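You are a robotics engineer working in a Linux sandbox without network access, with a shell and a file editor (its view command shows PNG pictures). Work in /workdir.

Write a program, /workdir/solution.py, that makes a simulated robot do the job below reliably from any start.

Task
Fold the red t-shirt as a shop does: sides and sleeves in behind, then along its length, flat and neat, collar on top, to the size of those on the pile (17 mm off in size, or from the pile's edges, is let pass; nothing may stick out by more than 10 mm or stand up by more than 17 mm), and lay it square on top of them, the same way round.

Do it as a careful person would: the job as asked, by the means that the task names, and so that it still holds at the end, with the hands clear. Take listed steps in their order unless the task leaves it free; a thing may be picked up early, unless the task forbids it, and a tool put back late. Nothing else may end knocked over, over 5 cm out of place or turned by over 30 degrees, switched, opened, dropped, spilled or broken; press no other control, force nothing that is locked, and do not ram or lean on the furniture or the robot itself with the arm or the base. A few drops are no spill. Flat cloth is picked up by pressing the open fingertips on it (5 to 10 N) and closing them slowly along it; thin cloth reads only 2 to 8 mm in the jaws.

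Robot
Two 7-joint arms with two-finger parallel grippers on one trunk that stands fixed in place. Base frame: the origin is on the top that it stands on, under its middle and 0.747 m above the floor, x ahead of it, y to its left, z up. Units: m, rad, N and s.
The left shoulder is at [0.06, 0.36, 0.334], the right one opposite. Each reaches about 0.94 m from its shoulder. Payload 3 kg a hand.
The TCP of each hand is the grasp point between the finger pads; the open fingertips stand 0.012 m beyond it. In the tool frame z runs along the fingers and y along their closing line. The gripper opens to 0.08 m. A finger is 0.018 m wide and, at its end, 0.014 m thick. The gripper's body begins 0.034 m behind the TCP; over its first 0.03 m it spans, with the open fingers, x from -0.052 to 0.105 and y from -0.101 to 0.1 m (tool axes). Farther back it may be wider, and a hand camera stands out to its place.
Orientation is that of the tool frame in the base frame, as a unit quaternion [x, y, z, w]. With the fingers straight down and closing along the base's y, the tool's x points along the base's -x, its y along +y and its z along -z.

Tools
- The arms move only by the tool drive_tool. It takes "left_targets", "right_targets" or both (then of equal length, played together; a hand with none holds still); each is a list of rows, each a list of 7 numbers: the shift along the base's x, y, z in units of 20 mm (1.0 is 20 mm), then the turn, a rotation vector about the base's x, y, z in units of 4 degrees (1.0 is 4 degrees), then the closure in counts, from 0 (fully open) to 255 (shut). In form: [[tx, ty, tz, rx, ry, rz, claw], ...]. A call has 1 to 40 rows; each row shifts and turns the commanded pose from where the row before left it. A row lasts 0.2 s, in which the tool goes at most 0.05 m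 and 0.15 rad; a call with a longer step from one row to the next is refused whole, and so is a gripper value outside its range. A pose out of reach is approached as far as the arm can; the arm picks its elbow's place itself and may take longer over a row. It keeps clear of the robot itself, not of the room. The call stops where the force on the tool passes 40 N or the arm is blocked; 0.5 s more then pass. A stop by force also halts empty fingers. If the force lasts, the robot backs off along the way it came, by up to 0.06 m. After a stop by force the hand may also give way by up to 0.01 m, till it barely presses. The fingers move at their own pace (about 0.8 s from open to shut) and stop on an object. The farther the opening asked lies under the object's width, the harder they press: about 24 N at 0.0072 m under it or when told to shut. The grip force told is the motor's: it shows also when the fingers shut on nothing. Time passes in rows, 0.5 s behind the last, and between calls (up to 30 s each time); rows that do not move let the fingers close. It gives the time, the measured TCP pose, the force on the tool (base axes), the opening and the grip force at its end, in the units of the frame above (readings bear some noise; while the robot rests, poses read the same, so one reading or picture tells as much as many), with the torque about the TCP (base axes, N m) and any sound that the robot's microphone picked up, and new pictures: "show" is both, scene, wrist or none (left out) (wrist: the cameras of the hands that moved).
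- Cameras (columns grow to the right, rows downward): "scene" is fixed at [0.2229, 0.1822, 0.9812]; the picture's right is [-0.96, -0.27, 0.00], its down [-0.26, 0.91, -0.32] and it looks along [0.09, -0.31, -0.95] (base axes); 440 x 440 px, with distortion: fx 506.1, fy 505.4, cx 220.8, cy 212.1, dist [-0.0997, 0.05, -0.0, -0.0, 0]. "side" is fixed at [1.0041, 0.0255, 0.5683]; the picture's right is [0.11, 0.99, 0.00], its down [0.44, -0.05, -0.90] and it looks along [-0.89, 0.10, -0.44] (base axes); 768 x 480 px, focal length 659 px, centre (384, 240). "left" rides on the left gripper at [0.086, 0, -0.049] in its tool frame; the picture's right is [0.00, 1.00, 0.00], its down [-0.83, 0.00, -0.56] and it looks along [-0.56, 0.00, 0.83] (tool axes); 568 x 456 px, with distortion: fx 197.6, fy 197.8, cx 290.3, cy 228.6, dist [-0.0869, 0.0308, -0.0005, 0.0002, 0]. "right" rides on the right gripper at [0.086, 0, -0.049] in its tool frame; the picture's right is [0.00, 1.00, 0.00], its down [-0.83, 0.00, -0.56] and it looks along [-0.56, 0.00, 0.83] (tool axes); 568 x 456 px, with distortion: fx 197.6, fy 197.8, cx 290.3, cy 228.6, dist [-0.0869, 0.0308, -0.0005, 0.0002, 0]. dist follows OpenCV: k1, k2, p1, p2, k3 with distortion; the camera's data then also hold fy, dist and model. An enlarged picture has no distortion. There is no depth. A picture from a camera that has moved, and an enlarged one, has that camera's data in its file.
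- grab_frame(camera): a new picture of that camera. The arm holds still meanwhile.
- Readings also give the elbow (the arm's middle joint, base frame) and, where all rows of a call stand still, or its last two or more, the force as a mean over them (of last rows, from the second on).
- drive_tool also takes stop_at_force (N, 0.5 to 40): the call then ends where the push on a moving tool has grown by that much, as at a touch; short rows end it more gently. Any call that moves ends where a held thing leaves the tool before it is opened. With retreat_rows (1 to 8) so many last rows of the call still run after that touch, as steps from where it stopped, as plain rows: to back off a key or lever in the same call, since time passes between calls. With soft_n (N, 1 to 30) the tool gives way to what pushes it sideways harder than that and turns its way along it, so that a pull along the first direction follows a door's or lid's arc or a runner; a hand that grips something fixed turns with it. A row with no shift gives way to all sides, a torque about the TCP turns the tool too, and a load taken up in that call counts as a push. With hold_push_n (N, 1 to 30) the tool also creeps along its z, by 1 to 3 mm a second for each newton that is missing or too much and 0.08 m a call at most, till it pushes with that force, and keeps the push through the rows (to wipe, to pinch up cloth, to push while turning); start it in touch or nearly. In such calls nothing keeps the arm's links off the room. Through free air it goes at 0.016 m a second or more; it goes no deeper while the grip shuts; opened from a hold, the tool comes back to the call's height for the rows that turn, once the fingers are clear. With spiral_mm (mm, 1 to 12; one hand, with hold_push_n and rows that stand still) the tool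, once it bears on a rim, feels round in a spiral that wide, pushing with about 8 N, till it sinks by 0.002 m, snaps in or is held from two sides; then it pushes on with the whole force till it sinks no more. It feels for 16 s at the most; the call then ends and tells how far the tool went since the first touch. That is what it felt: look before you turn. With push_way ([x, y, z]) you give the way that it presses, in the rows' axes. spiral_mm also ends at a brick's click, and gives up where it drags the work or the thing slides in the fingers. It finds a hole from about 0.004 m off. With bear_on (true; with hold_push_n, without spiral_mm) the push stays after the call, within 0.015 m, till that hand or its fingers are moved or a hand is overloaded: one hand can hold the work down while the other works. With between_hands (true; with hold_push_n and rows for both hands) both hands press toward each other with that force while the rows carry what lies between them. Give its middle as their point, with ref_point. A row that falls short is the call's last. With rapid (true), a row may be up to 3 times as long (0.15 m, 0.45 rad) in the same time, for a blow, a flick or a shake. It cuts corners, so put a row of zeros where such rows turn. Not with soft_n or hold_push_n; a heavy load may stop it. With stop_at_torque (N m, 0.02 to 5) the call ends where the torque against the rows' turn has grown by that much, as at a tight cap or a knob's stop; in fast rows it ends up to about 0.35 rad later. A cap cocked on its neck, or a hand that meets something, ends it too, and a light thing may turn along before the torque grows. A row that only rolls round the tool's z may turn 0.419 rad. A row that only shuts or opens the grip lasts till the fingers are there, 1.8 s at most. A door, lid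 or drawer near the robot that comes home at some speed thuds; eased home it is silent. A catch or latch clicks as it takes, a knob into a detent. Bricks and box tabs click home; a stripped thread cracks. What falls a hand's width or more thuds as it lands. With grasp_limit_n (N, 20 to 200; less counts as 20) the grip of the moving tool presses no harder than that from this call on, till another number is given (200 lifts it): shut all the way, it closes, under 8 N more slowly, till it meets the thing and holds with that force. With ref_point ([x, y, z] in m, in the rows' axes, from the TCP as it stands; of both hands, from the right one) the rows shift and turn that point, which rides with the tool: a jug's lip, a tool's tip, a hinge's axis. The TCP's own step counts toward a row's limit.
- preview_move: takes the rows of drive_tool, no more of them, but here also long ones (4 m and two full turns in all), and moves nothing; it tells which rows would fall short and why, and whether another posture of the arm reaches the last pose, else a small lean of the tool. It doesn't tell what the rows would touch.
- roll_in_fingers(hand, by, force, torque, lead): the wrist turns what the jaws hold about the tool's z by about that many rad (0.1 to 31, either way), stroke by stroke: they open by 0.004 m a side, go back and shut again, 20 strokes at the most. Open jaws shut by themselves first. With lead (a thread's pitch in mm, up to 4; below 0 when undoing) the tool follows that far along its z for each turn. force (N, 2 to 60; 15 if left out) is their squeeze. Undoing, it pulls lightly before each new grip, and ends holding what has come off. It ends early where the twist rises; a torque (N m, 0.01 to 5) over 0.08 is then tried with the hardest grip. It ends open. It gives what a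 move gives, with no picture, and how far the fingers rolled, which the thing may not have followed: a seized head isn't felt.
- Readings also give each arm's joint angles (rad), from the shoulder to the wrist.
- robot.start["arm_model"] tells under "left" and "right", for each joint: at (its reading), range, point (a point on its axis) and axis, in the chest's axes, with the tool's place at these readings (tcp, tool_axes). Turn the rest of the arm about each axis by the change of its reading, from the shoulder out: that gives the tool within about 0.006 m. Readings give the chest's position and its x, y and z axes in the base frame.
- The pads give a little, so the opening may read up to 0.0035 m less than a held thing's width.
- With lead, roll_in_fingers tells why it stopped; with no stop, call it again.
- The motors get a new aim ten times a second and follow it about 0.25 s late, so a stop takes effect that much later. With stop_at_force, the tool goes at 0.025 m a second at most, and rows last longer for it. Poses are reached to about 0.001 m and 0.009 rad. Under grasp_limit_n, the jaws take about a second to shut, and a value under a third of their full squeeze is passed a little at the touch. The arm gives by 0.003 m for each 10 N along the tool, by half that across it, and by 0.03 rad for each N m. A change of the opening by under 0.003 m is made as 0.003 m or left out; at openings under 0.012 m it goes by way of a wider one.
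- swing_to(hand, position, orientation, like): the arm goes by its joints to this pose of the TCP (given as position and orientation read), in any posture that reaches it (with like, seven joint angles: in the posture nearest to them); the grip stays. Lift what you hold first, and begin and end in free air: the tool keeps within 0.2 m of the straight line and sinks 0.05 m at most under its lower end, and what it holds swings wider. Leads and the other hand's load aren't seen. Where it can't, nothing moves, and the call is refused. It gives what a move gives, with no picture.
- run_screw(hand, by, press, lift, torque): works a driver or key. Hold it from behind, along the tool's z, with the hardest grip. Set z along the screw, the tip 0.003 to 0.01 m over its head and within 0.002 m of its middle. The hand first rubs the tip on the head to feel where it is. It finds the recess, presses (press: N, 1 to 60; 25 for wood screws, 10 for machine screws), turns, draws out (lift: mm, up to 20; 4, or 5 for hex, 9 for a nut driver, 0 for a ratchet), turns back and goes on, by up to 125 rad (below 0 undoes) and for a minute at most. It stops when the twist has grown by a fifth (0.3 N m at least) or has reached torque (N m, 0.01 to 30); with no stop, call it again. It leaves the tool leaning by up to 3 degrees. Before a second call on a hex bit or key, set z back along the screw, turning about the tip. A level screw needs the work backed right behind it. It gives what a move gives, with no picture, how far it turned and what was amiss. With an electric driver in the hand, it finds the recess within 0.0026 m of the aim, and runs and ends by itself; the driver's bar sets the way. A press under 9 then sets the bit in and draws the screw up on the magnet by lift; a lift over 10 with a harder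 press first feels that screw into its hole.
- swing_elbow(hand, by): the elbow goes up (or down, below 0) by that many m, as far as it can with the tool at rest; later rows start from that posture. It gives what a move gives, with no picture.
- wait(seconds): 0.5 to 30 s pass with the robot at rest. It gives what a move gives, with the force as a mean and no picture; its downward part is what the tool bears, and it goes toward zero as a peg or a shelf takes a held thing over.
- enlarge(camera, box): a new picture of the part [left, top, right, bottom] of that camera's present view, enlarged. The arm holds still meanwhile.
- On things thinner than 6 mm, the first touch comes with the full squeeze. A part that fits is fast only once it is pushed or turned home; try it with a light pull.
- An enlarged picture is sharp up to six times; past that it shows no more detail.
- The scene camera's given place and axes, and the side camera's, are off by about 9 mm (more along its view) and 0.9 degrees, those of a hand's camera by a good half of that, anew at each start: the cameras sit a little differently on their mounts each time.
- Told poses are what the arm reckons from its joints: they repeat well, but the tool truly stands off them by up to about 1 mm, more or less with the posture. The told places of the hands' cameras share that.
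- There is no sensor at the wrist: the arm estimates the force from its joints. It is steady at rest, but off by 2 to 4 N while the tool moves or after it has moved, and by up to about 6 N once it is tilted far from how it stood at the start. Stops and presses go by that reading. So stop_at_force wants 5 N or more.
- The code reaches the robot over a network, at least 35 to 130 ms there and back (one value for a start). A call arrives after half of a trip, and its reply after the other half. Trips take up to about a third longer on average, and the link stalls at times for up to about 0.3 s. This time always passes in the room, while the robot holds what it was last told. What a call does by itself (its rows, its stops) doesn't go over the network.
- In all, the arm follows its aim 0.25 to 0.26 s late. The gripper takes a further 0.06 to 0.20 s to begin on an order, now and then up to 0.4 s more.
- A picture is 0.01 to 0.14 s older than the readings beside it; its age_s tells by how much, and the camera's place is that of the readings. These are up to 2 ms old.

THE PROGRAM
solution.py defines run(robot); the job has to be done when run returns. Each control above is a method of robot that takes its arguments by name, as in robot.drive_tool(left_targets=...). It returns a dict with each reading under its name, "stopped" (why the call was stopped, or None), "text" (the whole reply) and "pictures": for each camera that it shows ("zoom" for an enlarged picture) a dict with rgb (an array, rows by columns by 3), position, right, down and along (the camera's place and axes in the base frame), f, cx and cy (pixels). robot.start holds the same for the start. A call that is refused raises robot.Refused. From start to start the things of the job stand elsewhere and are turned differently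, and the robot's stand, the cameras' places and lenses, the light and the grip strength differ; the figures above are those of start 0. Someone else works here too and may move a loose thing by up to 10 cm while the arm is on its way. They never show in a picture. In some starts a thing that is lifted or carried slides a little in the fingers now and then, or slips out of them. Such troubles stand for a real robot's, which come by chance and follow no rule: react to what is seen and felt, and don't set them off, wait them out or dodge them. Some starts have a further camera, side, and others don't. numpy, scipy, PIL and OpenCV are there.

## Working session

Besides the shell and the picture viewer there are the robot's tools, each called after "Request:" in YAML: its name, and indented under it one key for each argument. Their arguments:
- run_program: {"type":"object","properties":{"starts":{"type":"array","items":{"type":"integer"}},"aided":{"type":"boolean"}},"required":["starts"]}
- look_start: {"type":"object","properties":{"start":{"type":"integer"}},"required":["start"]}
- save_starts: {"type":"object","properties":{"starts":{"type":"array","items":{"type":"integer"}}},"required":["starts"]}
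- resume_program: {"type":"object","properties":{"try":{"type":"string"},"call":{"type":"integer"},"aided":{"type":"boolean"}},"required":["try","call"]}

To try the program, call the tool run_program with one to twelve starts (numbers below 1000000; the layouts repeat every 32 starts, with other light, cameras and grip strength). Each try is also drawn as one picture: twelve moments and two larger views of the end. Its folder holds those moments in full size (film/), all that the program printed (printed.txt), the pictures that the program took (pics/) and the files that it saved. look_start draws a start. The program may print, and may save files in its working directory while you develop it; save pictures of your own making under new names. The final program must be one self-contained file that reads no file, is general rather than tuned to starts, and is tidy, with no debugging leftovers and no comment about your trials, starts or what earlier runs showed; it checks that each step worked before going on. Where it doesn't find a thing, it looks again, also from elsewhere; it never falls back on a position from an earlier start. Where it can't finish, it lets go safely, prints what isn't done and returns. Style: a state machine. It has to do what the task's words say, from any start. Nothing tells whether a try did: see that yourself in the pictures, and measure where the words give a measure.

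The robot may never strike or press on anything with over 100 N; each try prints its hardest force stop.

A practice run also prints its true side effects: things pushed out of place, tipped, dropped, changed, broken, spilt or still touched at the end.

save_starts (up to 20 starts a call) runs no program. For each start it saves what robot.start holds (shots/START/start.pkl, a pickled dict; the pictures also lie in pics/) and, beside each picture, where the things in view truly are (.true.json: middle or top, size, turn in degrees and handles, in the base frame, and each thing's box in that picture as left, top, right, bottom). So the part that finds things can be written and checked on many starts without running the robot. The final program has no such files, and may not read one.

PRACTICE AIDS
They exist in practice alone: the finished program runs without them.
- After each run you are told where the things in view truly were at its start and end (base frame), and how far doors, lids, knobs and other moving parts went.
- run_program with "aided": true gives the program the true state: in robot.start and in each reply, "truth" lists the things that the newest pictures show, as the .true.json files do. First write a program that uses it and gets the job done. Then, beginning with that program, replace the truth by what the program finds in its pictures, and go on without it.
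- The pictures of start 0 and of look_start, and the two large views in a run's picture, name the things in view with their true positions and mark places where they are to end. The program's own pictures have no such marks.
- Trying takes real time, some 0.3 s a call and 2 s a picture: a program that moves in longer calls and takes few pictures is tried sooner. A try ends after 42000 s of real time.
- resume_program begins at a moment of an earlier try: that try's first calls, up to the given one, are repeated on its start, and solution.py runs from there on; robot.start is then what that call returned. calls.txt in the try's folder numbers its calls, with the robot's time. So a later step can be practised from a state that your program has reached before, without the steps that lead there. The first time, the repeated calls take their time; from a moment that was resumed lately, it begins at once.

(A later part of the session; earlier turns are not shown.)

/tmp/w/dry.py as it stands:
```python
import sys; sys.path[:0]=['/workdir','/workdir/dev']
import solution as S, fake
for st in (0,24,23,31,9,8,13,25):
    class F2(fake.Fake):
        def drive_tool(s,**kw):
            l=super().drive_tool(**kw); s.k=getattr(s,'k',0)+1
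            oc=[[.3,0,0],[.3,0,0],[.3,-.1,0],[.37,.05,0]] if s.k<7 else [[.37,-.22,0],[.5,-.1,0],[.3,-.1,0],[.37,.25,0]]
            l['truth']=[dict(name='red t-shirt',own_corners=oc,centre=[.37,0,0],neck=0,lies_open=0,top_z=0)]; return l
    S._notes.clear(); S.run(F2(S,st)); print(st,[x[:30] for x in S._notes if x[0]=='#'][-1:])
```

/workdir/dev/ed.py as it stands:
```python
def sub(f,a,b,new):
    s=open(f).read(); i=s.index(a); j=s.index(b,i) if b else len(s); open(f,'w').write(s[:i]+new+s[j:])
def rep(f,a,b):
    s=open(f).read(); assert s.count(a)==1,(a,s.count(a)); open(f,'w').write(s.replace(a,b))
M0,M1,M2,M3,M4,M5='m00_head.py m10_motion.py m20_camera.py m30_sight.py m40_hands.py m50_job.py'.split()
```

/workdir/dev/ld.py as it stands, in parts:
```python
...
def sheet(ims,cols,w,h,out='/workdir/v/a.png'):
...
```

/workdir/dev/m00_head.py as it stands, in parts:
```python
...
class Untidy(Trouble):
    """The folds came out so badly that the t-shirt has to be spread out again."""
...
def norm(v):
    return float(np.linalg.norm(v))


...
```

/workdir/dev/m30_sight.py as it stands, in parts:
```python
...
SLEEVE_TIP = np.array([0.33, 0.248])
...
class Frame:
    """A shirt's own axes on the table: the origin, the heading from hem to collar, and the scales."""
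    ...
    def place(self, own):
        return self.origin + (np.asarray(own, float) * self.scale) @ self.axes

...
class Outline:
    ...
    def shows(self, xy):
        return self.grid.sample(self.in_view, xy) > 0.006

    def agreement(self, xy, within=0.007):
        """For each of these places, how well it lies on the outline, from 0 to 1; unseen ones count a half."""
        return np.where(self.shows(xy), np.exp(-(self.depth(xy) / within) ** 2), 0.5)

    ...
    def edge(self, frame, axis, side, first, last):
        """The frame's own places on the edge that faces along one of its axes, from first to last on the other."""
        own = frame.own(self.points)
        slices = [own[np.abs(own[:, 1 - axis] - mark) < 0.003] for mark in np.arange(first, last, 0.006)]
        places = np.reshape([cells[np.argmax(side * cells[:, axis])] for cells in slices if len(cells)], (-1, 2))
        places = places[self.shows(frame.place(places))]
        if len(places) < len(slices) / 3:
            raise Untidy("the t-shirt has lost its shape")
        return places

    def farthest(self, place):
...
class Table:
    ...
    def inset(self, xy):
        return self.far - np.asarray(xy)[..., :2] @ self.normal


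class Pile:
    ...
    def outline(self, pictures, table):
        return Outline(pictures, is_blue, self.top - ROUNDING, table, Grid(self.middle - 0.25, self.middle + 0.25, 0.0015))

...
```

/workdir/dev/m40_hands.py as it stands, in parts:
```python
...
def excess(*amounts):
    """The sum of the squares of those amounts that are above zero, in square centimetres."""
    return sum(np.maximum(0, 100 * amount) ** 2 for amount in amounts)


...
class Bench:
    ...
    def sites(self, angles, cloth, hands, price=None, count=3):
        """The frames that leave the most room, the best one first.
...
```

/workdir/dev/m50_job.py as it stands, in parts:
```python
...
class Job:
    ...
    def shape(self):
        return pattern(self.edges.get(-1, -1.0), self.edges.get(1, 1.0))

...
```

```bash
        best = min(best, (cost(choice), choice), key=lambda pair: pair[0])
        if best[0] < enough:
            break
    return best


def scattered(shifts, prices, count):
    """So many of the shifts, by price, with no two close together."""
    prices = prices.copy()
    for _ in range(count):
        shift = shifts[prices.argmin()]
        prices[np.linalg.norm(shifts - shift, axis=1) < 0.045] = np.inf
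        yield shift


class Job:
    def __init__(self, robot):
        self.bench = Bench(robot)
        self.body = self.bench.body
        self.outline = self.frame = self.goal = self.home = self.shift = None
        self.released, self.edges, self.creases = {}, {}, {}
        self.hem_lays = self.slides = 0
        self.resume = self.survey
        self.undone = "the t-shirt is not folded"

    def run(self):
        state, troubles = self.resume, 0
        for _ in range(MOST_STEPS):
            try:
                state = state()
            except Trouble as trouble:
                print(f"{state.__name__}: {trouble}")
                troubles += 1
                if isinstance(trouble, Lost) or troubles == MOST_TROUBLES:
                    break
                if isinstance(trouble, Untidy):
                    self.resume, self.undone = self.make_room, "the t-shirt is not folded"
                state = self.recover
            if state is None:
                return
        self.give_up()

    def recover(self):
        self.bench.let_go()
        return self.resume

    def give_up(self):
        try:
            self.bench.let_go()
            if self.home is not None:
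                self.return_pile()
        except Trouble as trouble:
            print(f"clearing up: {trouble}")
        print(f"Not done: {self.undone}.")

    # Getting to know the place

    def survey(self):
        """Finds the table's edge and the pile from high up."""
        bench, body = self.bench, self.body
        balls = np.vstack([body.arms[h].balls(np.array(body.robot.start[h + "_joint angles"])) for h in HANDS])
        for view in WIDE_VIEWS:
            bench.view(*view)
            pictures = [bench.picture(h) for h in HANDS]
            if bench.table is None:
                table = bench.table = Table(pictures)
                # The room beyond the edge counts as free only where the arms stood in it at the start.
                open_ahead = (np.tile(BALL_RADII, 2) - table.inset(balls)).max() > 0.03
                behind = max(-table.normal @ arm.foot for arm in body.arms.values())
                body.walls = [(table.normal, table.far + (0.35 if open_ahead else 0.0)), (-table.normal, behind + 0.28)]
            try:
                bench.set_pile(Pile(pictures, bench.table))
            except Trouble:
                continue
            self.resume = self.gauge
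            return self.gauge
        raise Lost("the pile is not in sight")

    def gauge(self):
        """Touches a bare spot of the table with each hand, and sets its camera right by the fingertips."""
        bench, body = self.bench, self.body
        cloth = bench.look(0.02).points[::40]
        ring = [[*(0.1 * direction(a)), 0] for a in range(0, 360, 45)]
        heights = []
        for hand in HANDS:
            def price(origins, _):
                gaps = np.linalg.norm(origins[:, None] - cloth, axis=2).min(axis=1)
                return excess(0.12 - gaps) + 10 * np.linalg.norm(origins - [0.4, 0.1 * SIDE[hand]], axis=1)

            spot = bench.sites([0], ring, {hand: [[0, 0, 0]]}, price, 1)[0].origin
            plan = body.plan([{hand: [Way(at(spot, HOVER), heading(spot - body.arms[hand].foot), give=(30, 10, 0), claw=0),
                                      Way(at(spot, 0.012)), Way(at(spot, -0.025), speed=0.01), Way(at(spot, HOVER))]}])
            bench.check(body.begin(plan) or body.move(part(plan.ways, 0, 2)))
            self.set_camera(hand)
            if not body.move(part(plan.ways, 2, 3), stop_at_force=6):
                raise Trouble("the table top was not felt")
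            heights.append(body.tip(hand)[2] - tip_rise(body.now[hand].pose[4]))
            bench.check(body.move(part(plan.ways, 3)))
            bench.rest()
        body.table = bench.table.height = float(np.mean(heights))
        return self.make_room

    def set_camera(self, hand):
        pose = self.body.now[hand].pose
        around = pose[:3] + np.array([[x, y, 0] for x in (-0.03, 0.025) for y in (-0.07, 0.07)]) @ rotation(pose).T
        self.bench.camera_shifts[hand] += camera_shift(self.bench.enlarged(hand, self.bench.picture(hand), around), pose)

    def make_room(self):
        """Draws the pile aside if it stands where the shirt has to be spread."""
        bench, pile = self.bench, self.bench.pile
        self.resume = self.make_room
        if pile.beside(WORK_MIDDLE) > WORK_RADIUS:
            return self.inspect
        outline = bench.look()
        hand = bench.nearest_first(pile.middle)[0]
        prices, bends = bench.routes(PILE_SHIFTS, outline)
        prices += (excess(WORK_RADIUS + 0.07 - pile.beside(WORK_MIDDLE - PILE_SHIFTS))
                   + 3 * bench.awkward(hand, pile.middle + PILE_SHIFTS, pile.top)
                   + excess(0.13 - bench.table.inset(pile.middle + PILE_SHIFTS)))
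        self.shift_pile(PILE_SHIFTS[prices.argmin()], 0.025, outline)
        return self.inspect

    def shift_pile(self, shift, thickness, cloth=None):
        """Draws the pile along and looks where it has got to."""
        bench = self.bench
        self.home = bench.pile.middle if self.home is None else self.home
        bench.drag(shift, thickness, cloth)
        seen = bench.look_at_pile(lambda *tone: is_red(*tone) & (cloth is None) | is_blue(*tone))
        if seen.area < 0.02:
            raise Trouble("the pile is not in sight")
        off = seen.middle - bench.pile.middle
        bench.set_pile(bench.pile.moved(off))
        if norm(off) > 0.03:
            raise Trouble("the pile has not come all the way")

    # Spreading the shirt out

    def inspect(self):
        """Looks at the unfolded shirt and chooses the next step."""
        self.resume, self.edges, self.slides = self.inspect, {}, 0
        outline = self.outline = self.bench.look()
        points = pattern()
        frame = self.frame = outline.fit(points)
        agreement = outline.agreement(frame.place(points), 0.012)

        def covers(half):
            places = frame.place(np.vstack([half, np.multiply(half, [1, -1])]))
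            return ((outline.depth(places) > 0) | ~outline.shows(places)).all()

        if self.bench.pile.beside(outline.points).min() < -0.02:
            return self.gather
        if not (agreement[points[:, 0] < 0.12].mean() > 0.7 and abs(frame.scale[1] - 1) < 0.1
                and abs(wrap(frame.angle)) < 60 and covers([[0.03, 0.12], [0.1, 0.12], [0.17, 0.12]])):
            return self.spread if self.far_corners() else self.draw_out
        if self.hem_lays and outline.printed > 0.0015:
            return self.turn_round
        if self.hem_lays and covers([[0.39, 0.06], [0.36, 0.15]]) and (covers([[0.325, 0.225]]) or self.hem_lays > 2):
            self.frame = Frame(frame.origin, frame.angle)
            return self.fold_side
        return self.lay_by_hem if self.hem_lays < 4 else self.draw_out

    def far_corners(self):
        """The two corners farthest apart, the left one first, other than the two that were held last."""
        hull = cv2.convexHull(self.outline.points.astype(np.float32))[:, 0]
        pairs = [(a, b) for a, b in itertools.permutations(hull, 2) if a[1] > b[1] + 0.1 and norm(a - b) > 0.41]
        if len(self.released) == 2:
            pairs = [p for p in pairs if max(norm(c - self.released[h]) for h, c in zip(HANDS, p)) > 0.15]
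        return max(pairs, key=lambda p: norm(p[0] - p[1]), default=None)

    def handle(self, plan, thickness):
        self.released, self.hem_lays = {}, 0
        self.bench.carry(self.bench.pinch(plan, self.outline, thickness))
        self.released = {hand: ways[-3].tip[:2] for hand, ways in plan.ways.items()}

    def lead_corner(self):
        """The corner to draw the shirt out by, and the hand for it: opposite the one held last, if there is any."""
        if len(self.released) == 1:
            (hand, place), = self.released.items()
            return self.outline.farthest(place), OTHER[hand]
        return self.outline.farthest(self.outline.middle), "right"

    def gather(self):
        """Brings the shirt to the free part of the table as a heap."""
        bench, floor = self.bench, self.bench.table.height
        level, lift = floor, 0.06 if bench.pile.beside(self.outline.points).min() > 0 else 0.35
        if bench.pile.beside(self.outline.points).max() < 0.09:
            self.outline, level = bench.look_at_pile(is_red), bench.pile.top
        outline = self.outline
        inner = outline.points[outline.depth(outline.points) > 0.5 * outline.depths[outline.mask].max()][::10]
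        places = {h: inner[np.argmin(bench.awkward(h, inner, level) - 30 * outline.depth(inner)
                                     + excess(0.04 - bench.table.inset(inner)))] for h in HANDS}
        hand = min(HANDS, key=lambda h: bench.awkward(h, places[h], level) - SIDE[h] * places[h][1])
        place, goal = places[hand], bench.open_place(hand)
        bench.stand_aside(OTHER[hand])
        self.handle(self.body.plan(bench.pinching(
            {hand: Grip(place, heading(place - self.body.arms[hand].foot) + 90, 60, 0.05)},
            {hand: [Way(at(place, level + lift)), Way(at(goal, level + lift), give=FREE), Way(at(goal, floor + 0.04))]},
            level)), 0.03)
        self.released = {}
        return self.inspect

    def draw_out(self):
        """Lifts the shirt by one corner and lays it down at full length, which shows the corner opposite."""
        return self.draw(*self.lead_corner())

    def turn_round(self):
        """Draws the shirt out with its sides changed over, so that it comes to lie on its other face next time."""
        own = self.frame.own(self.outline.points)
        return self.draw(self.outline.points[np.argmax(own[:, 1] + 0.1 * own[:, 0])], "right")

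    def draw(self, corner, hand):
        bench, level = self.bench, self.bench.table.height
        place, outward = self.outline.tip(corner, 0.012)
        if bench.awkward(hand, place, 0) + bench.crowded(place, 0.01) > 6:
            return self.gather
        bench.stand_aside(OTHER[hand])
        cloth = mirrored([[0, 0.07, 0], [0.12, 0.11, 0.02], [0.3, 0.1, 0.03], [0.52, 0.02, 0]])
        hands = {hand: [[-0.03, 0, 0.53], [0.45, 0, 0.07], [0.52, 0, 0]], OTHER[hand]: [[0, 0, 0]]}
        across = 90 * SIDE[hand]
        options = []
        for site in bench.sites(across + np.arange(-45, 46, 5), cloth, hands, lambda origins, angle: (
                ((angle - across) / 30) ** 2 + 0.1 * excess(-SIDE[hand] * origins[:, 1] - 0.22)
                + 10 * np.linalg.norm(origins + 0.26 * direction(angle) - [0.33, 0], axis=1)), 4):
            ways = [Way(at((place + self.outline.middle) / 2, level + 0.2), give=FREE),
                    Way(at(site.place([-0.03, 0]), level + 0.53), give=FREE), Way(rows=2),
                    Way(at(site.place([0.08, 0]), level + 0.42), give=FREE),
                    Way(at(site.place([0.45, 0]), level + 0.07), give=FREE),
                    Way(at(site.place([0.52, 0]), level + 0.02), give=FREE)]
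            options += bench.pinching({hand: Grip(place, outward + 90, 12, 0.032)}, {hand: ways})
        try:
            plan = self.body.plan(options)
        except NoWay:
            return self.gather
        self.handle(plan, 0.008)
        return self.inspect

    def spread(self):
        """Hangs the shirt between two corners and lays it down away from the robot."""
        bench, level = self.bench, self.bench.table.height
        grips = {h: Grip(*self.outline.tip(corner, 0.016), 45, 0.036) for h, corner in zip(HANDS, self.far_corners())}
        apart = norm(grips["left"].place - grips["right"].place)
        half = np.clip(0.44, apart + 0.005, apart + 0.05) / 2
        cloth = mirrored([[0, 0.16, 0], [0.15, 0.17, 0], [0.33, 0.22, 0.11]])
        hands = {h: [[-0.04, SIDE[h] * half, 0.35], [0.3, SIDE[h] * half, 0.02], [0, SIDE[h] * 0.15, 0]] for h in HANDS}
        options = []
        for site in bench.sites(range(-30, 31, 5), cloth, hands, lambda origins, angle: (
                (angle / 15) ** 2 + 20 * np.linalg.norm(origins - [0.16, 0], axis=1))):
            room = min(bench.table.inset(site.place([0, side * half])) for side in (1, -1))
            end = min(0.33, (room - 0.04) / (site.axes[0] @ bench.table.normal))
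            ways = {h: [Way(at(site.place([0.12, SIDE[h] * half]), level + 0.37), give=FREE),
                        Way(at(site.place([-0.04, SIDE[h] * half]), level + 0.37), give=FREE, speed=0.2), Way(rows=2),
                        Way(at(site.place([0.07, SIDE[h] * half]), level + 0.28), give=FREE),
                        Way(at(site.place([end, SIDE[h] * half]), level + 0.37 - end), give=FREE),
                        Way(at(site.place([end, SIDE[h] * half]), level + 0.02))] for h in HANDS}
            options += bench.pinching(grips, ways)
        try:
            plan = self.body.plan(options, 25)
        except NoWay:
            return self.draw_out
        self.handle(plan, 0.008)
        return self.inspect

    def lay_by_hem(self):
        """Hangs the shirt from its hem, so that the collar falls open, and lays it down toward the robot.

        It is first dabbed on its other face, which leaves the sleeves curled upward instead of under.
        """
        bench, level, frame = self.bench, self.bench.table.height, self.frame
        own = frame.own(self.outline.points)
        corners = [frame.place(own[np.argmax(side * own[:, 1] - own[:, 0])] + [0.01, -0.013 * side]) for side in (1, -1)]
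        angle = heading(corners[0] - corners[1]) - 90
        grips = {h: Grip(corner, angle + 30 * SIDE[h], 35) for h, corner in zip(HANDS, corners)}
        half = norm(corners[0] - corners[1]) / 2
        cloth = mirrored([[0, BODY, 0], [0.25, BODY, 0.02], [*SLEEVE_TIP, 0.03], [0.42, 0.09, 0.1]])
        hands = {h: [[0.01, SIDE[h] * half, 0.02], [0.46, SIDE[h] * half, 0.45]] for h in HANDS}
        path = [(0.2, 0.25), (0.24, 0.45), (0.33, 0.36), (0.46, 0.22), (0.46, 0.45), (0.46, 0.45), (0.36, 0.36),
                (0.06, 0.06), (0.01, 0.012)]
        options = []
        for site in bench.sites(range(-40, 41, 5), cloth, hands, lambda origins, angle: (angle / 20) ** 2, 4):
            ways = {h: [Way(at(site.place([along, SIDE[h] * half]), level + height), give=(15, 40, 30))
                        for along, height in path] for h in HANDS}
            for first, *_ in ways.values():
                first.spin = wrap(site.angle - angle)
            options += bench.pinching(grips, ways)
        lays = self.hem_lays + 1
        self.handle(self.body.plan(options, 25), 0.002)
        self.hem_lays = lays
        return self.inspect

    # Folding

    def shape(self):
        return pattern(self.edges.get(-1, -1.0), self.edges.get(1, 1.0))

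    def check_folds(self):
        """Finds the shirt as it should lie by now, measures its side folds and chooses the next fold."""
        self.resume = self.check_folds
        outline = self.outline = self.bench.look()
        fitted = outline.fit(self.shape(), self.frame.angle + np.arange(-60, 61, 4))
        frame = self.frame = Frame(fitted.origin, fitted.angle)
        self.creases = {}
        for side, wanted in self.edges.items():
            edge = outline.edge(frame, 1, side, 0.02, 0.39)
            self.creases[side] = np.poly1d(np.polyfit(*edge.T, 1))
            if np.abs(edge[:, 1] - wanted).max() > 0.025:
                raise Untidy("a side fold is not straight")
        return self.fold_side if len(self.edges) < 2 else self.fold_length

    def side_spans(self, side):
        """Where to pinch the hem and the sleeve of one side, and where to lay them, in the shirt's own axes."""
        own, spans = self.frame.own(self.outline.points) * [1, side], []
        sleeve = SLEEVE_TIP
        if self.outline.shows(self.frame.place([SLEEVE_TIP * [1, side]]))[0]:
            sleeve = own[np.argmax(own[:, 1] - 0.3 * np.abs(own[:, 0] - SLEEVE_TIP[0]))]
        for place in (own[np.argmax(own[:, 1] - own[:, 0])] + [0.012, -0.009], sleeve + [-0.003, -0.012]):
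            crease = side * self.creases[-side](place[0]) + WIDTH if self.edges else WIDTH / 2
            spans.append([place, [place[0], 2 * (crease + SIDE_DRIFT) - place[1]]])
        return np.array(spans) * [1, side]

    def fold_side(self):
        """Folds a side in over the back, sleeve and all."""
        self.resume = self.check_folds
        spans = {side: self.side_spans(side) for side in (1, -1) if side not in self.edges}
        side = min(spans, key=lambda s: self.fold_price(self.frame.place(spans[s])))
        plan = self.plan_fold(spans[side], 90, 0.014)
        if plan is None:
            return self.slide
        self.handle(plan, 0.002)
        self.edges[side], self.slides = spans[side][..., 1].mean() - side * SIDE_DRIFT, 0
        return self.check_folds

    def fold_length(self):
        """Folds the upper half back over the lower one, so that the collar comes to lie on top."""
        own = self.frame.own(self.outline.points)
        middle = (self.creases[1] + self.creases[-1]) / 2
        shoulders = []
        for side in (1, -1):
            place = np.array([SHOULDER, self.creases[side](SHOULDER) - side * 0.017])
            if self.outline.shows(self.frame.place([place + [0.01, 0]]))[0]:
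                place[0] = own[np.abs(own[:, 1] - place[1]) < 0.002, 0].max()
            shoulders.append(place)
        crease = np.mean(shoulders, axis=0)[0] + LENGTH - SHOULDER - FOLDED[0]
        spans = []
        for along, across in shoulders - np.array([0.007, 0]):
            landing = 2 * (crease + LENGTH_DRIFT) - along
            spans.append([[along, across], [landing, across + middle(landing) - middle(along)]])
        plan = self.plan_fold(np.array(spans), 0, 0.022)
        if plan is None:
            return self.slide
        self.handle(plan, 0.006)
        self.frame = Frame(self.frame.place([crease, middle(crease)]), self.frame.angle + 180)
        self.shift, self.slides = None, 0
        return self.measure_pile

    def fold_price(self, spans):
        """A rough price for a fold with these spans; leading axes are kept."""
        prices = []
        for left, right in itertools.permutations(np.moveaxis(spans, -3, 0)):
            prices.append(self.bench.awkward("left", left, 0) + self.bench.awkward("right", right, 0)
                          + 0.05 * excess(right[..., 1] - left[..., 1] + 0.06))
        return np.min(np.sum(prices, axis=-1), axis=0) + 4 * excess(0.03 - self.bench.table.inset(spans[..., 0, :])).sum(axis=-1)

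    def plan_fold(self, spans, closing, thickness):
        """The plan for a fold. Where there is no room for it, gives None and sets the goal to slide the shirt to."""
        bench, frame, cloth = self.bench, self.frame, self.shape()[::10]
        middle = cloth.mean(axis=0)

        def options(site):
            return bench.folding(site.place(spans), site.angle + closing, thickness)

        def cost(site):
            return bench.cost(options(site), 25) if bench.table.inset(site.place(spans[:, 0])).min() > 0.012 else math.inf

        def price(origins, angle):
            turn = Frame((0, 0), angle)
            shifts = origins + turn.place(middle) - frame.place(middle)
            halfway = Frame(frame.place(middle), (angle + frame.angle) / 2).place(cloth - middle) + shifts[:, None] / 2
            return (self.fold_price(origins[:, None, None] + turn.place(spans)) + ((angle - frame.angle) / 40) ** 2
                    + 0.02 * excess(np.linalg.norm(shifts, axis=1)) + 0.3 * bench.crowded(halfway, -0.01, 0.15).sum(axis=1))

        here = cost(frame)
        if here > 50 and self.slides < 4:
            overhangs = np.full(len(cloth), 0.1 * (len(self.edges) < 2))
            there, self.goal = cheapest(bench.sites(frame.angle + np.arange(-108, 109, 6), np.c_[cloth, overhangs], {}, price, 10),
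                                        cost, 25)
            if there < 0.6 * here:
                return None
        return self.body.plan(options(frame) if here < math.inf else [], 25)

    def slide(self):
        """Slides the flat shirt toward where there is room for the next step."""
        bench = self.bench
        places = self.frame.own(self.outline.grid.xy[::16, ::16].reshape(-1, 2))
        places = places[(self.outline.depth(self.frame.place(places)) > 0.025) & (places[:, 0] < 0.38)]
        middle = places.mean(axis=0)
        goals = [self.frame.toward(self.goal, share, middle) for share in (1.0, 0.6, 0.35)]
        goal = cheapest(goals, lambda site: bench.cost(bench.sliding(places, self.frame, site), 20), 60)[1] or self.goal
        bench.push(self.body.plan(bench.sliding(places, self.frame, goal), 20), self.outline, 0.002 + 0.005 * len(self.edges))
        self.frame = goal
        self.slides += 1
        return self.resume

    # Laying the shirt on the pile

    def measure_pile(self):
        """Measures the pile from close above, and finds how far it has to come for both hands to reach over it."""
        bench, pile = self.bench, self.bench.pile
        self.resume = self.measure_pile
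        bench.rest()
        first, second, above = bench.look_down(pile.middle, pile.top, (-0.05, 0.05, 0.0))
        pile.measure_height(first, second, bench.table)
        pile.measure([above], bench.table)
        self.shift = self.pile_shift() if self.shift is None else np.zeros(2)
        return self.check_packet

    def pile_shift(self):
        bench, pile = self.bench, self.bench.pile

        def cost(shift):
            stand = pile.moved(shift)
            return bench.cost(bench.laying(stand.frame, stand.top + 0.05, stand), pile=stand) + 8 * shift.any()

        prices = bench.routes(PILE_SHIFTS)[0]
        for hand in HANDS:
            across = SIDE[hand] * np.sign(pile.frame.axes[1, 1]) * 0.05
            for along, height in ((0.03, 0.08), (0.225, 0.26)):
                prices += bench.awkward(hand, pile.frame.place([along, across]) + PILE_SHIFTS, height)
        shift = cheapest([np.zeros(2), *scattered(PILE_SHIFTS, prices, 8)], cost, 30)[1]
        return np.zeros(2) if shift is None else shift

    def check_packet(self):
        """Measures the folded shirt on the table and chooses what has to be moved before it can go on the pile."""
        bench = self.bench
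        self.resume = self.check_packet
        outline = self.outline = bench.look(0.012)
        cloth = packet_pattern(FOLDED)
        fitted = outline.fit(cloth, self.frame.angle + np.arange(-40, 41, 4))
        self.frame = Frame(fitted.origin, fitted.angle)
        if np.abs(np.ptp(self.frame.own(outline.points), axis=0) - FOLDED).max() > 0.022 or outline.printed < 0.001:
            raise Untidy("the folded t-shirt has not got the size of the others, with its front on top")
        self.undone = "the folded t-shirt does not lie on the pile"
        stands, cloth = [bench.pile.moved(leg) for leg in (bench.routes(self.shift[None])[1][0], self.shift)], cloth[::10]

        def in_the_way(xy):
            return sum(excess(0.025 - stand.beside(xy)).sum(axis=-1) for stand in stands) * self.shift.any()

        def price(origins, angle):
            return ((wrap(angle - bench.pile.frame.angle) / 25) ** 2
                    + 3 * in_the_way(origins[:, None] + Frame((0, 0), angle).place(cloth))
                    + 20 * np.linalg.norm(origins + 0.11 * direction(angle) - [0.35, 0], axis=1))

        def cost(site):
            if in_the_way(site.place(cloth)) > 4:
                return math.inf
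            return bench.cost(bench.laying(site, bench.table.height, stands[1]), 25, stands[1])

        here = cost(self.frame)
        if here > 60 and self.slides < 3:
            grips = {h: [[0.03, SIDE[h] * np.sign(bench.pile.frame.axes[1, 1]) * 0.05, 0]] for h in HANDS}
            sites = bench.sites(self.frame.angle + np.arange(-70, 71, 5), np.c_[cloth, 0 * cloth[:, 0]], grips, price)
            there, goal = cheapest(sites, cost, 45)
            if there <= 0.7 * here:
                self.goal = goal or sites[0]
                return self.slide
        return self.fetch_pile if self.shift.any() and here < math.inf else self.carry

    def fetch_pile(self):
        """Draws the pile to where both hands reach over it."""
        self.resume = self.measure_pile
        self.shift_pile(self.shift, 0.008, self.outline)
        return self.measure_pile

    def carry(self):
        """Lays the folded shirt on the pile: with both hands, which keeps it flatter, or else with one."""
        bench, level = self.bench, self.bench.table.height
        try:
            plan = self.body.plan(bench.laying(self.frame, level, bench.pile), 25)
        except NoWay:
            hand = bench.nearest_first(bench.pile.middle)[0]
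            bench.stand_aside(OTHER[hand])
            plan = self.body.plan(bench.laying(self.frame, level, bench.pile, [hand]))
        ways = bench.pinch(plan, self.outline, 0.012)
        self.resume = self.check_pile
        bench.carry(ways)
        return self.pat

    def pat(self):
        """Presses the fold flat, and smooths the front by opening the fingers on it."""
        bench = self.bench
        bench.rest()
        for own, first, last in (([0.15, 0], 0.025, 0.06), ([0.085, 0], 0.025, 0.06),
                                 ([0.028, 0.04], 0.05, 0.05), ([0.028, -0.04], 0.05, 0.05)):
            try:
                plan = self.body.plan(bench.patting(own, first), 40)
            except NoWay:
                continue
            (hand, tip), = bench.touch(plan, None, 0.012).items()
            bench.check(self.body.move({hand: [Way(tip, claw=claw_for(opening)) for opening in np.arange(first, last + 0.001, 0.007)]
                                        + plan.ways[hand][1::-1]}))
        return self.check_pile

    def check_pile(self):
        """Compares the edges of the shirt with those of the pile under it."""
        bench, pile = self.bench, self.bench.pile
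        self.resume = self.check_pile
        outline = self.outline = bench.look_at_pile(is_red)
        if outline.area < 0.02:
            raise Untidy("the t-shirt does not lie on the pile")
        own = pile.frame.own(outline.points) - [pile.size[0] / 2, 0]
        beyond = np.array([-own.min(axis=0), own.max(axis=0)]) - pile.size / 2
        print(f"edges beyond those of the pile, in mm: {np.round(1000 * beyond.T).astype(int).tolist()}")
        if max(np.abs(beyond).max(), np.abs(beyond.sum(axis=0)).max()) > TOLERANCE:
            raise Untidy("the t-shirt does not lie square on the pile")
        self.undone, self.resume = "the pile is not back in its place", self.finish
        return self.finish

    def return_pile(self):
        """Draws the pile back to where it stood."""
        self.bench.rest()
        if norm(self.home - self.bench.pile.middle) > 0.02:
            self.shift_pile(self.home - self.bench.pile.middle, 0.016)
        self.home = None
        return self.finish

    def finish(self):
        if self.home is not None:
            return self.return_pile
        self.bench.rest()
        print("Done: the red t-shirt lies folded on the pile.")
        return None


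def run(robot):
    Job(robot).run()
E
python3 - <<'E'
from ed import *
rep(M3,'''        return (np.asarray(xy, float)[..., :2] - self.origin) @ self.axes.T / self.scale
''','''        return (np.asarray(xy, float)[..., :2] - self.origin) @ self.axes.T / self.scale

    def toward(self, goal, share, pivot):
        """The frame so far on the way to another, with this place of its own going straight."""
        turned = Frame((1 - share) * self.place(pivot) + share * goal.place(pivot),
                       self.angle + share * wrap(goal.angle - self.angle))
        return Frame(turned.place(-pivot), turned.angle)
''')
sub(M4,'        paths = np.array([Frame((1 - share)','        left, right = ((self','''        paths = np.array([frame.toward(goal, share, middle).place(places) for share in np.linspace(0, 1, steps + 1)])
''')
rep('x_run.py',"STATES='survey gauge ","STATES='survey gauge make_room ")
rep('world.py','state=j.inspect','state=j.make_room')
rep('world.py',"('inspect','check')","('inspect','check','make_room','measure','finish')")
rep('world.py',"W['state']!='measure_pile' and out.append(f'{P.cost:.0f}'","W['state'] not in('measure_pile','pat') and out.append(f'{P.cost:.0f}'")
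rep('world.py',"""out.append(f'[{str(e)[11:] if verbose else "x"} {time.process_time()-t:.0f}s]')""","""out.append(f'[{str(e)[11:]}]' if verbose else 'x')""")
rep('world.py',"            state=state()\n","            m=b.pile.middle; state=state()\n            if W['state']=='make_room' and j.home is not None: out.append(f'room{np.round(b.pile.middle,2).tolist()}')\n")
rep('world.py',"range(40)","range(44)")
E
time sh all.sh 2>&1 | sed 's/fold_//g;s/lay_by_//g;s/_pile//g;s/_out//g' | cut -c1-260
```

```text
0 draw 1 spread 3 hem 2 side 2 2 side 2 2 length 19 slide 1 1 length 18 18 40 carry 40 pat
1 draw 1 spread 3 hem 2 side 2 2 side 47/2s 26/3s 16 slide 1 1 !!! the t-shirt has lost its shape edge
2 draw 6 spread 6 hem 15 side 37 4 slide 1 1 side 9 9 side 5 slide 1 1 !!! the t-shirt has lost its shape edge
3 draw 1 spread 10 hem 2 side 36 16 slide 1 1 side 16 16 side 3 slide 0 0 side 5 5 length x x 54/3s 24 slide 0 0 length 24 24 85 21 slide 7 7 23 carry 23 pat
4 draw gather 0 draw 1 spread 9 hem 6 side 6 6 side 32 32 length x 21 slide 1 1 length 21 21 78/5s 12 slide 8 8 12 fetch [0.08, 0.12] 0 12 carry 12 pat return 1 !!! the pile has not come all the way shift
5 2 room[0.38, -0.43] draw gather 0 draw 1 spread 12 hem 5/7s side 12 12 side x 15 slide 1 1 side 15 15 length 57 25 23 slide 0 0 length 27 27 49 carry 49 pat return 2
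6 0 room[0.34, 0.46] draw 5/3s spread 3 hem 2 side 4 4 side 67 10 slide 1 1 !!! the t-shirt has lost its shape edge
7 draw gather 0 draw 1 spread 3 hem 3 side 7 7 side 23 23 length x 16 slide 1 1 length 15 15 10 slide 4 4 10 fetch [0.1, 0.34] 0 9 carry 9 pat return 0
8 draw 1 spread 3 hem 2 side 2 slide 0 0 side 2 2 side 41 33 23 slide 1 1 side 23 23 length 11 slide 0 0 length 10 10 16 fetch [0.2, -0.22] 1 16 carry 16 pat return 1
9 draw 1 spread 4 hem 4 side 13 slide 0 0 side 13 13 side 8 slide 1 1 side 8 8 length x 33/2s 28 42/3s 37 x 17 slide 1 1 length 18 18 30/5s fetch [0.18, -0.26] 1 30/5s carry 30/5s pat return 1
10 draw 1 spread 5 hem 5 side 8 slide 1 1 side 13 13 side 7 slide 4 4 side 7 7 length x 28 19 slide 1 1 length 18 18 38 fetch [0.08, -0.22] 0 38 carry 38 pat return 0
11 draw 1 spread 22/4s hem 13 side 31/2s x x x 58 x 75 x x x slide 2 2 side 31/2s 31/2s side 2 slide 0 0 side 2 2 length x 45/4s x 71/3s 26/3s 44/2s x x 25 slide 1 1 length 26 26 84 56 x slide 11 11 56 fetch [0.16, -0.28] 1 63 56 23 slide 14 14 26 carry 26 pat
12 draw 1 spread 4 hem 4 side 4 4 side 15 15 length x 22 slide 1 1 length 22 22 11 slide 11 11 11 fetch [0.1, 0.34] 0 11 carry 11 pat return 0
13 draw 1 spread 4 hem 5 side 12 slide 0 0 side 12 12 side 7 slide 4 4 side 7 7 length 107/4s 17 slide 0 0 length 16 16 77/6s 53/2s 28 slide 6 6 30 carry 30 pat
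14 draw 1 spread 44/3s hem 43/12s !!! not enough reach for the left arm near [0.18 0.14 0.07] look rest view go begin rows
15 draw 2 spread 26/4s hem 12/7s side x x x x x x x x x 30 x slide 0 0 side 27 27 side 30 12 slide 13 13 !!! the t-shirt has lost its shape edge
16 draw 1 spread 4 hem 4 side 12 12 side 4 slide 3 3 !!! the t-shirt has lost its shape edge
17 draw 4 spread 34/4s hem x !!! not enough room for the other arm near [0.18 0.16 0.08] plan plan plan foresee rows
18 1 room[0.41, -0.45] draw gather 0 draw 2 spread 2 hem 4 side 3 3 side 11 11 length x 17 slide 1 1 length 17 17 90/5s 9 slide 7 7 9 carry 9 pat return 1
19 draw gather 0 draw 1 spread 4 hem 18/4s side 38 38 side x 3 slide 0 0 side 2 2 length x 56 50 54 47 68 47 74 x 54 15 slide 1 1 length 16 16 13 fetch [0.18, 0.16] 3 13 carry 13 pat return 4
20 draw gather 0 draw 1 spread 6 hem 3 side 7 7 side 23 23 length x 15 slide 1 1 length 15 15 9 slide 6 6 9 fetch [0.16, 0.28] 1 9 carry 9 pat return 2
21 draw gather 0 draw 1 spread 4 hem 4 side 5 5 side 21 21 length x 18 slide 1 1 length 18 18 74/4s 14 slide 7 7 14 fetch [0.22, 0.28] 1 11 carry 11 pat return 1
22 draw 1 spread 3 hem 2 side 4 slide 0 0 side 4 4 side 16 slide 2 2 side 17 17 length 13 slide 0 0 length 13 13 49 carry 49 pat
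23 draw 1 spread 4 hem 2 side 8 slide 0 0 side 8 8 side 47 23 slide 4 4 !!! the t-shirt has lost its shape edge
24 draw 1 spread 11 hem 2 side 2 slide 0 0 side 2 2 side 12 slide 1 1 side 12 12 length 11 slide 0 0 length 10 10 52 carry 52 pat
25 draw 1 spread 3 hem 2 side 2 2 side 47 15 slide 1 1 side 15 15 length 11 slide 1 1 length 11 11 x 46/5s 13 slide 3 3 13 carry 13 pat
26 draw gather 0 draw 1 spread 4 hem 17/4s side 36 36 side x 3 slide 0 0 side 2 2 length x 52 41 49 43 36 55 62 57/3s 36 40 slide 1 1 length 38 38 84/5s 9 slide 10 10 9 fetch [0.16, 0.22] 0 9 carry 9 pat return 1
27 1 room[0.3, 0.53] draw 38/3s spread 14 hem 2 side 10 slide 0 0 side 10 10 side 5 slide 3 3 side 5 5 length x 24 slide 1 1 length 22 22 26 slide 3 3 43 fetch [0.06, -0.24] 0 21 carry 21 pat return 1
28 0 room[0.43, 0.43] draw 2 spread 3 hem 2 side 4 4 side 3 slide 1 1 !!! the t-shirt has lost its shape edge
29 1 room[0.37, -0.44] draw 1 spread 5 hem 4 side 4 4 side 26 26 length x 16 slide 1 1 length 16 16 88/5s 9 slide 7 7 10 carry 10 pat return 1
30 draw 2 spread 11 hem 2 side 2 2 side 4 slide 1 1 !!! the t-shirt has lost its shape edge
31 draw 1 spread 9 hem 2 side 11 slide 0 0 side 11 11 side 9 9 length 16 slide 3 3 length 16 16 33 carry 33 pat
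real	9m11.900s
user	14m23.803s
sys	0m3.669s
```

```bash
cd /workdir/dev; python3 -c "
from ld import *
sheet([(cv2.imread(f'/tmp/w/lay{s}.png')[:,:,::-1],str(s)) for s in (0,1,2,3,9,11,14,15,17)],3,500,300)"
```

```text
(no output)
```

View /workdir/v/a.png

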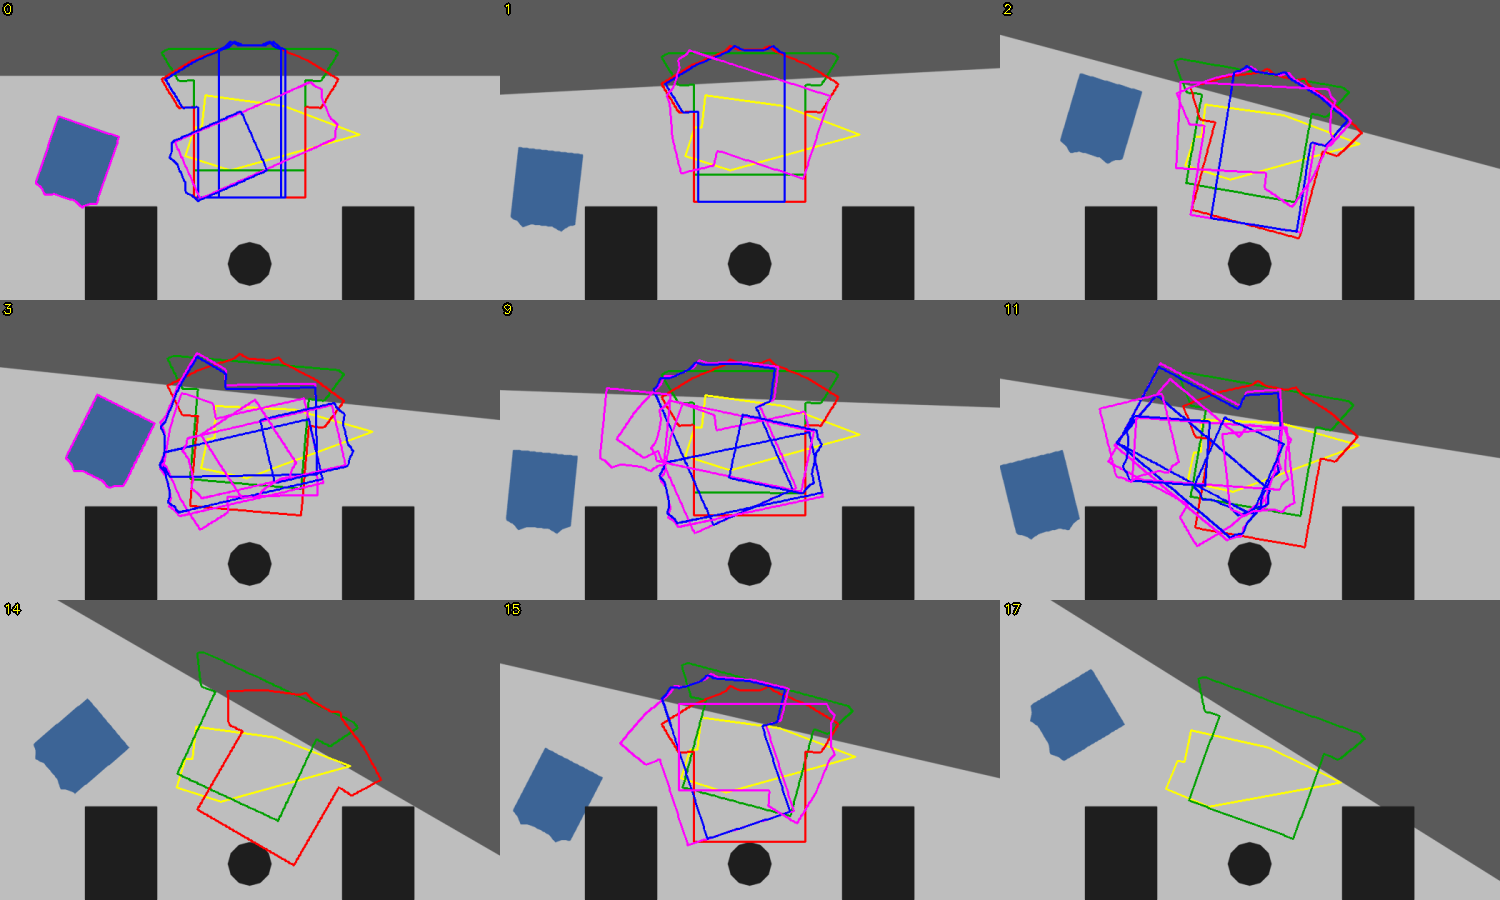

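```bash
cd /workdir/dev; export OMP_NUM_THREADS=1 OPENBLAS_NUM_THREADS=1; python3 - <<'E'
from ed import *
rep(M5,'''                          + 0.05 * excess(right[..., 1] - left[..., 1] + 0.06))''','''                          + 0.05 * excess(right[..., 1] - left[..., 1] + 0.15 - 0.6 * np.linalg.norm(left - right, axis=-1)))''')
rep(M5,'''        options = []
        for site in bench.sites(range(-40, 41, 5), cloth, hands, lambda origins, angle: (angle / 20) ** 2, 4):
''','''
        def price(origins, turn):
            sleeves = origins[:, None] + Frame((0, 0), turn).place(SLEEVE_TIP * [[1, 1], [1, -1]])
            return (turn / 20) ** 2 + np.minimum(excess(0.05 - bench.table.inset(sleeves)), 12).sum(axis=1)

        options = []
        for site in bench.sites(range(-40, 41, 5), cloth, hands, price, 4):
''')
rep(M5,'''            overhangs = np.full(len(cloth), 0.1 * (len(self.edges) < 2))
''','''            overhangs = [0.0 if np.sign(across) in self.edges else 0.4 * abs(across) for across in cloth[:, 1]]
''')
rep(M5,'''        self.creases = {}
        for side, wanted in self.edges.items():
            edge = outline.edge(frame, 1, side, 0.02, 0.39)
            self.creases[side] = np.poly1d(np.polyfit(*edge.T, 1))
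            if np.abs(edge[:, 1] - wanted).max() > 0.025:
''','''        for side, wanted in self.edges.items():
            edge = outline.edge(frame, 1, side, 0.02, 0.39)
            self.creases[side] = np.poly1d(np.polyfit(*edge.T, 1) if len(edge) > 25 else [wanted])
            if (np.abs(edge[:, 1] - wanted) > 0.025).any():
''')
rep(M3,'''        places = places[self.shows(frame.place(places))]
        if len(places) < len(slices) / 3:
            raise Untidy("the t-shirt has lost its shape")
        return places
''','''        return places[self.shows(frame.place(places))]
''')
rep(M5,'''        frame = self.frame = Frame(fitted.origin, fitted.angle)
        for side''','''        frame = self.frame = Frame(fitted.origin, fitted.angle)
        if outline.agreement(frame.place(self.shape()), 0.015).mean() < 0.5:
            raise Untidy("the t-shirt has lost its shape")
        for side''')
E
(python3 world.py 0 1 3 > /tmp/w/a0.txt 2>&1 &  python3 world.py 22 16 2 > /tmp/w/a1.txt 2>&1; wait); cat /tmp/w/a0.txt /tmp/w/a1.txt | sed 's/fold_//g;s/lay_by_//g;s/_pile//g;s/_out//g'; cat dry.py
```

```text
0 draw 1 spread 3 hem 4 side 4 4 side 5 5 length 18 slide 1 1 length 18 18 41 carry 41 pat
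1 draw 1 spread 3 hem 5 side 4 4 side 7 7 length 21 slide 1 1 length 19 19 36 fetch [0.18, -0.24] 1 36 carry 36 pat return 1
3 draw 1 spread 10 hem 16 side 12 12 side 22 22 length 45 28 33 x 31 x 23 slide 7 7 length 22 22 71/5s 16 slide 5 5 13 carry 13 pat
22 draw 1 spread 3 hem 5 side 11 11 side 9 9 length 22 slide 1 1 length 21 21 35 carry 35 pat
16 draw 1 spread 4 hem 10 side 15 15 side 17 17 length 26 29 23 slide 2 2 length 22 22 82 82/3s 28 slide 3 3 29 carry 29 pat
2 draw 6 spread 6 hem 18 side 42 42 side x 13 slide 49 49 side 14 14 length x 25 slide 0 0 length 25 25 46 carry 46 pat
"""dry.py layout: runs solution.py's moves on the kinematic stand-in, without pictures"""
import sys,types,os,fake
M=types.ModuleType('M'); exec(compile(open('/workdir/solution.py').read(),'solution.py','exec'),M.__dict__); os.chdir('/tmp/w')
M.Bench.unmoved=lambda *a:True; M.shoot=lambda *a:None; M.Bench.enlarged=M.Bench.picture=lambda *a:None
def check_packet(s): pass
def check_pile(s): pass
M.Job.check_packet=check_packet; M.Job.check_pile=check_pile; open('notes.txt','w').close()
import numpy as np
plan1=M.Body.plan
def plan(body,o,*k):
    try: return plan1(body,o,*k)
    except M.NoWay:
        if os.environ.get('D'):
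            st=dict(body.now)
            for h,(first,*_) in o[0].items(): p=body.keys(h,st[h].pose,[first])[0][1]; st[h]=M.Stance(p,0,body.arms[h].posture(p))
            c,W=body.arrange(o[0],st); paths={h:np.array([[*w.tip,w.yaw,w.pitch,w.roll] for w in v])[None] for h,v in W.items()}; J,left=body.margins(paths,st,8)
            for i in range(len(W[h])): print('  ',*[f"{h[0]} {np.round(p[0,i,:3],2).tolist()}{np.round(p[0,i,3:]).astype(int).tolist()} {np.round(J[h][0,i],1).tolist()}" for h,p in paths.items()],*[f"{h[0]}.{k}{v[0,i].argmin()}={v[0,i].min():.3f}" for (h,k),v in left.items() if v[0,i].min()<dict(reach=.18,aim=-.02,room=.035,floor=.014)[k]])
        raise
M.Body.plan=plan
try: M.run(fake.Fake(M,int(sys.argv[1])))
except Exception as e: print('FAILED',repr(e))
print(''.join(l[:200] for l in open('notes.txt') if 'plan' in l[:10] or 'Error' in l or 'nopeek' in l))
```

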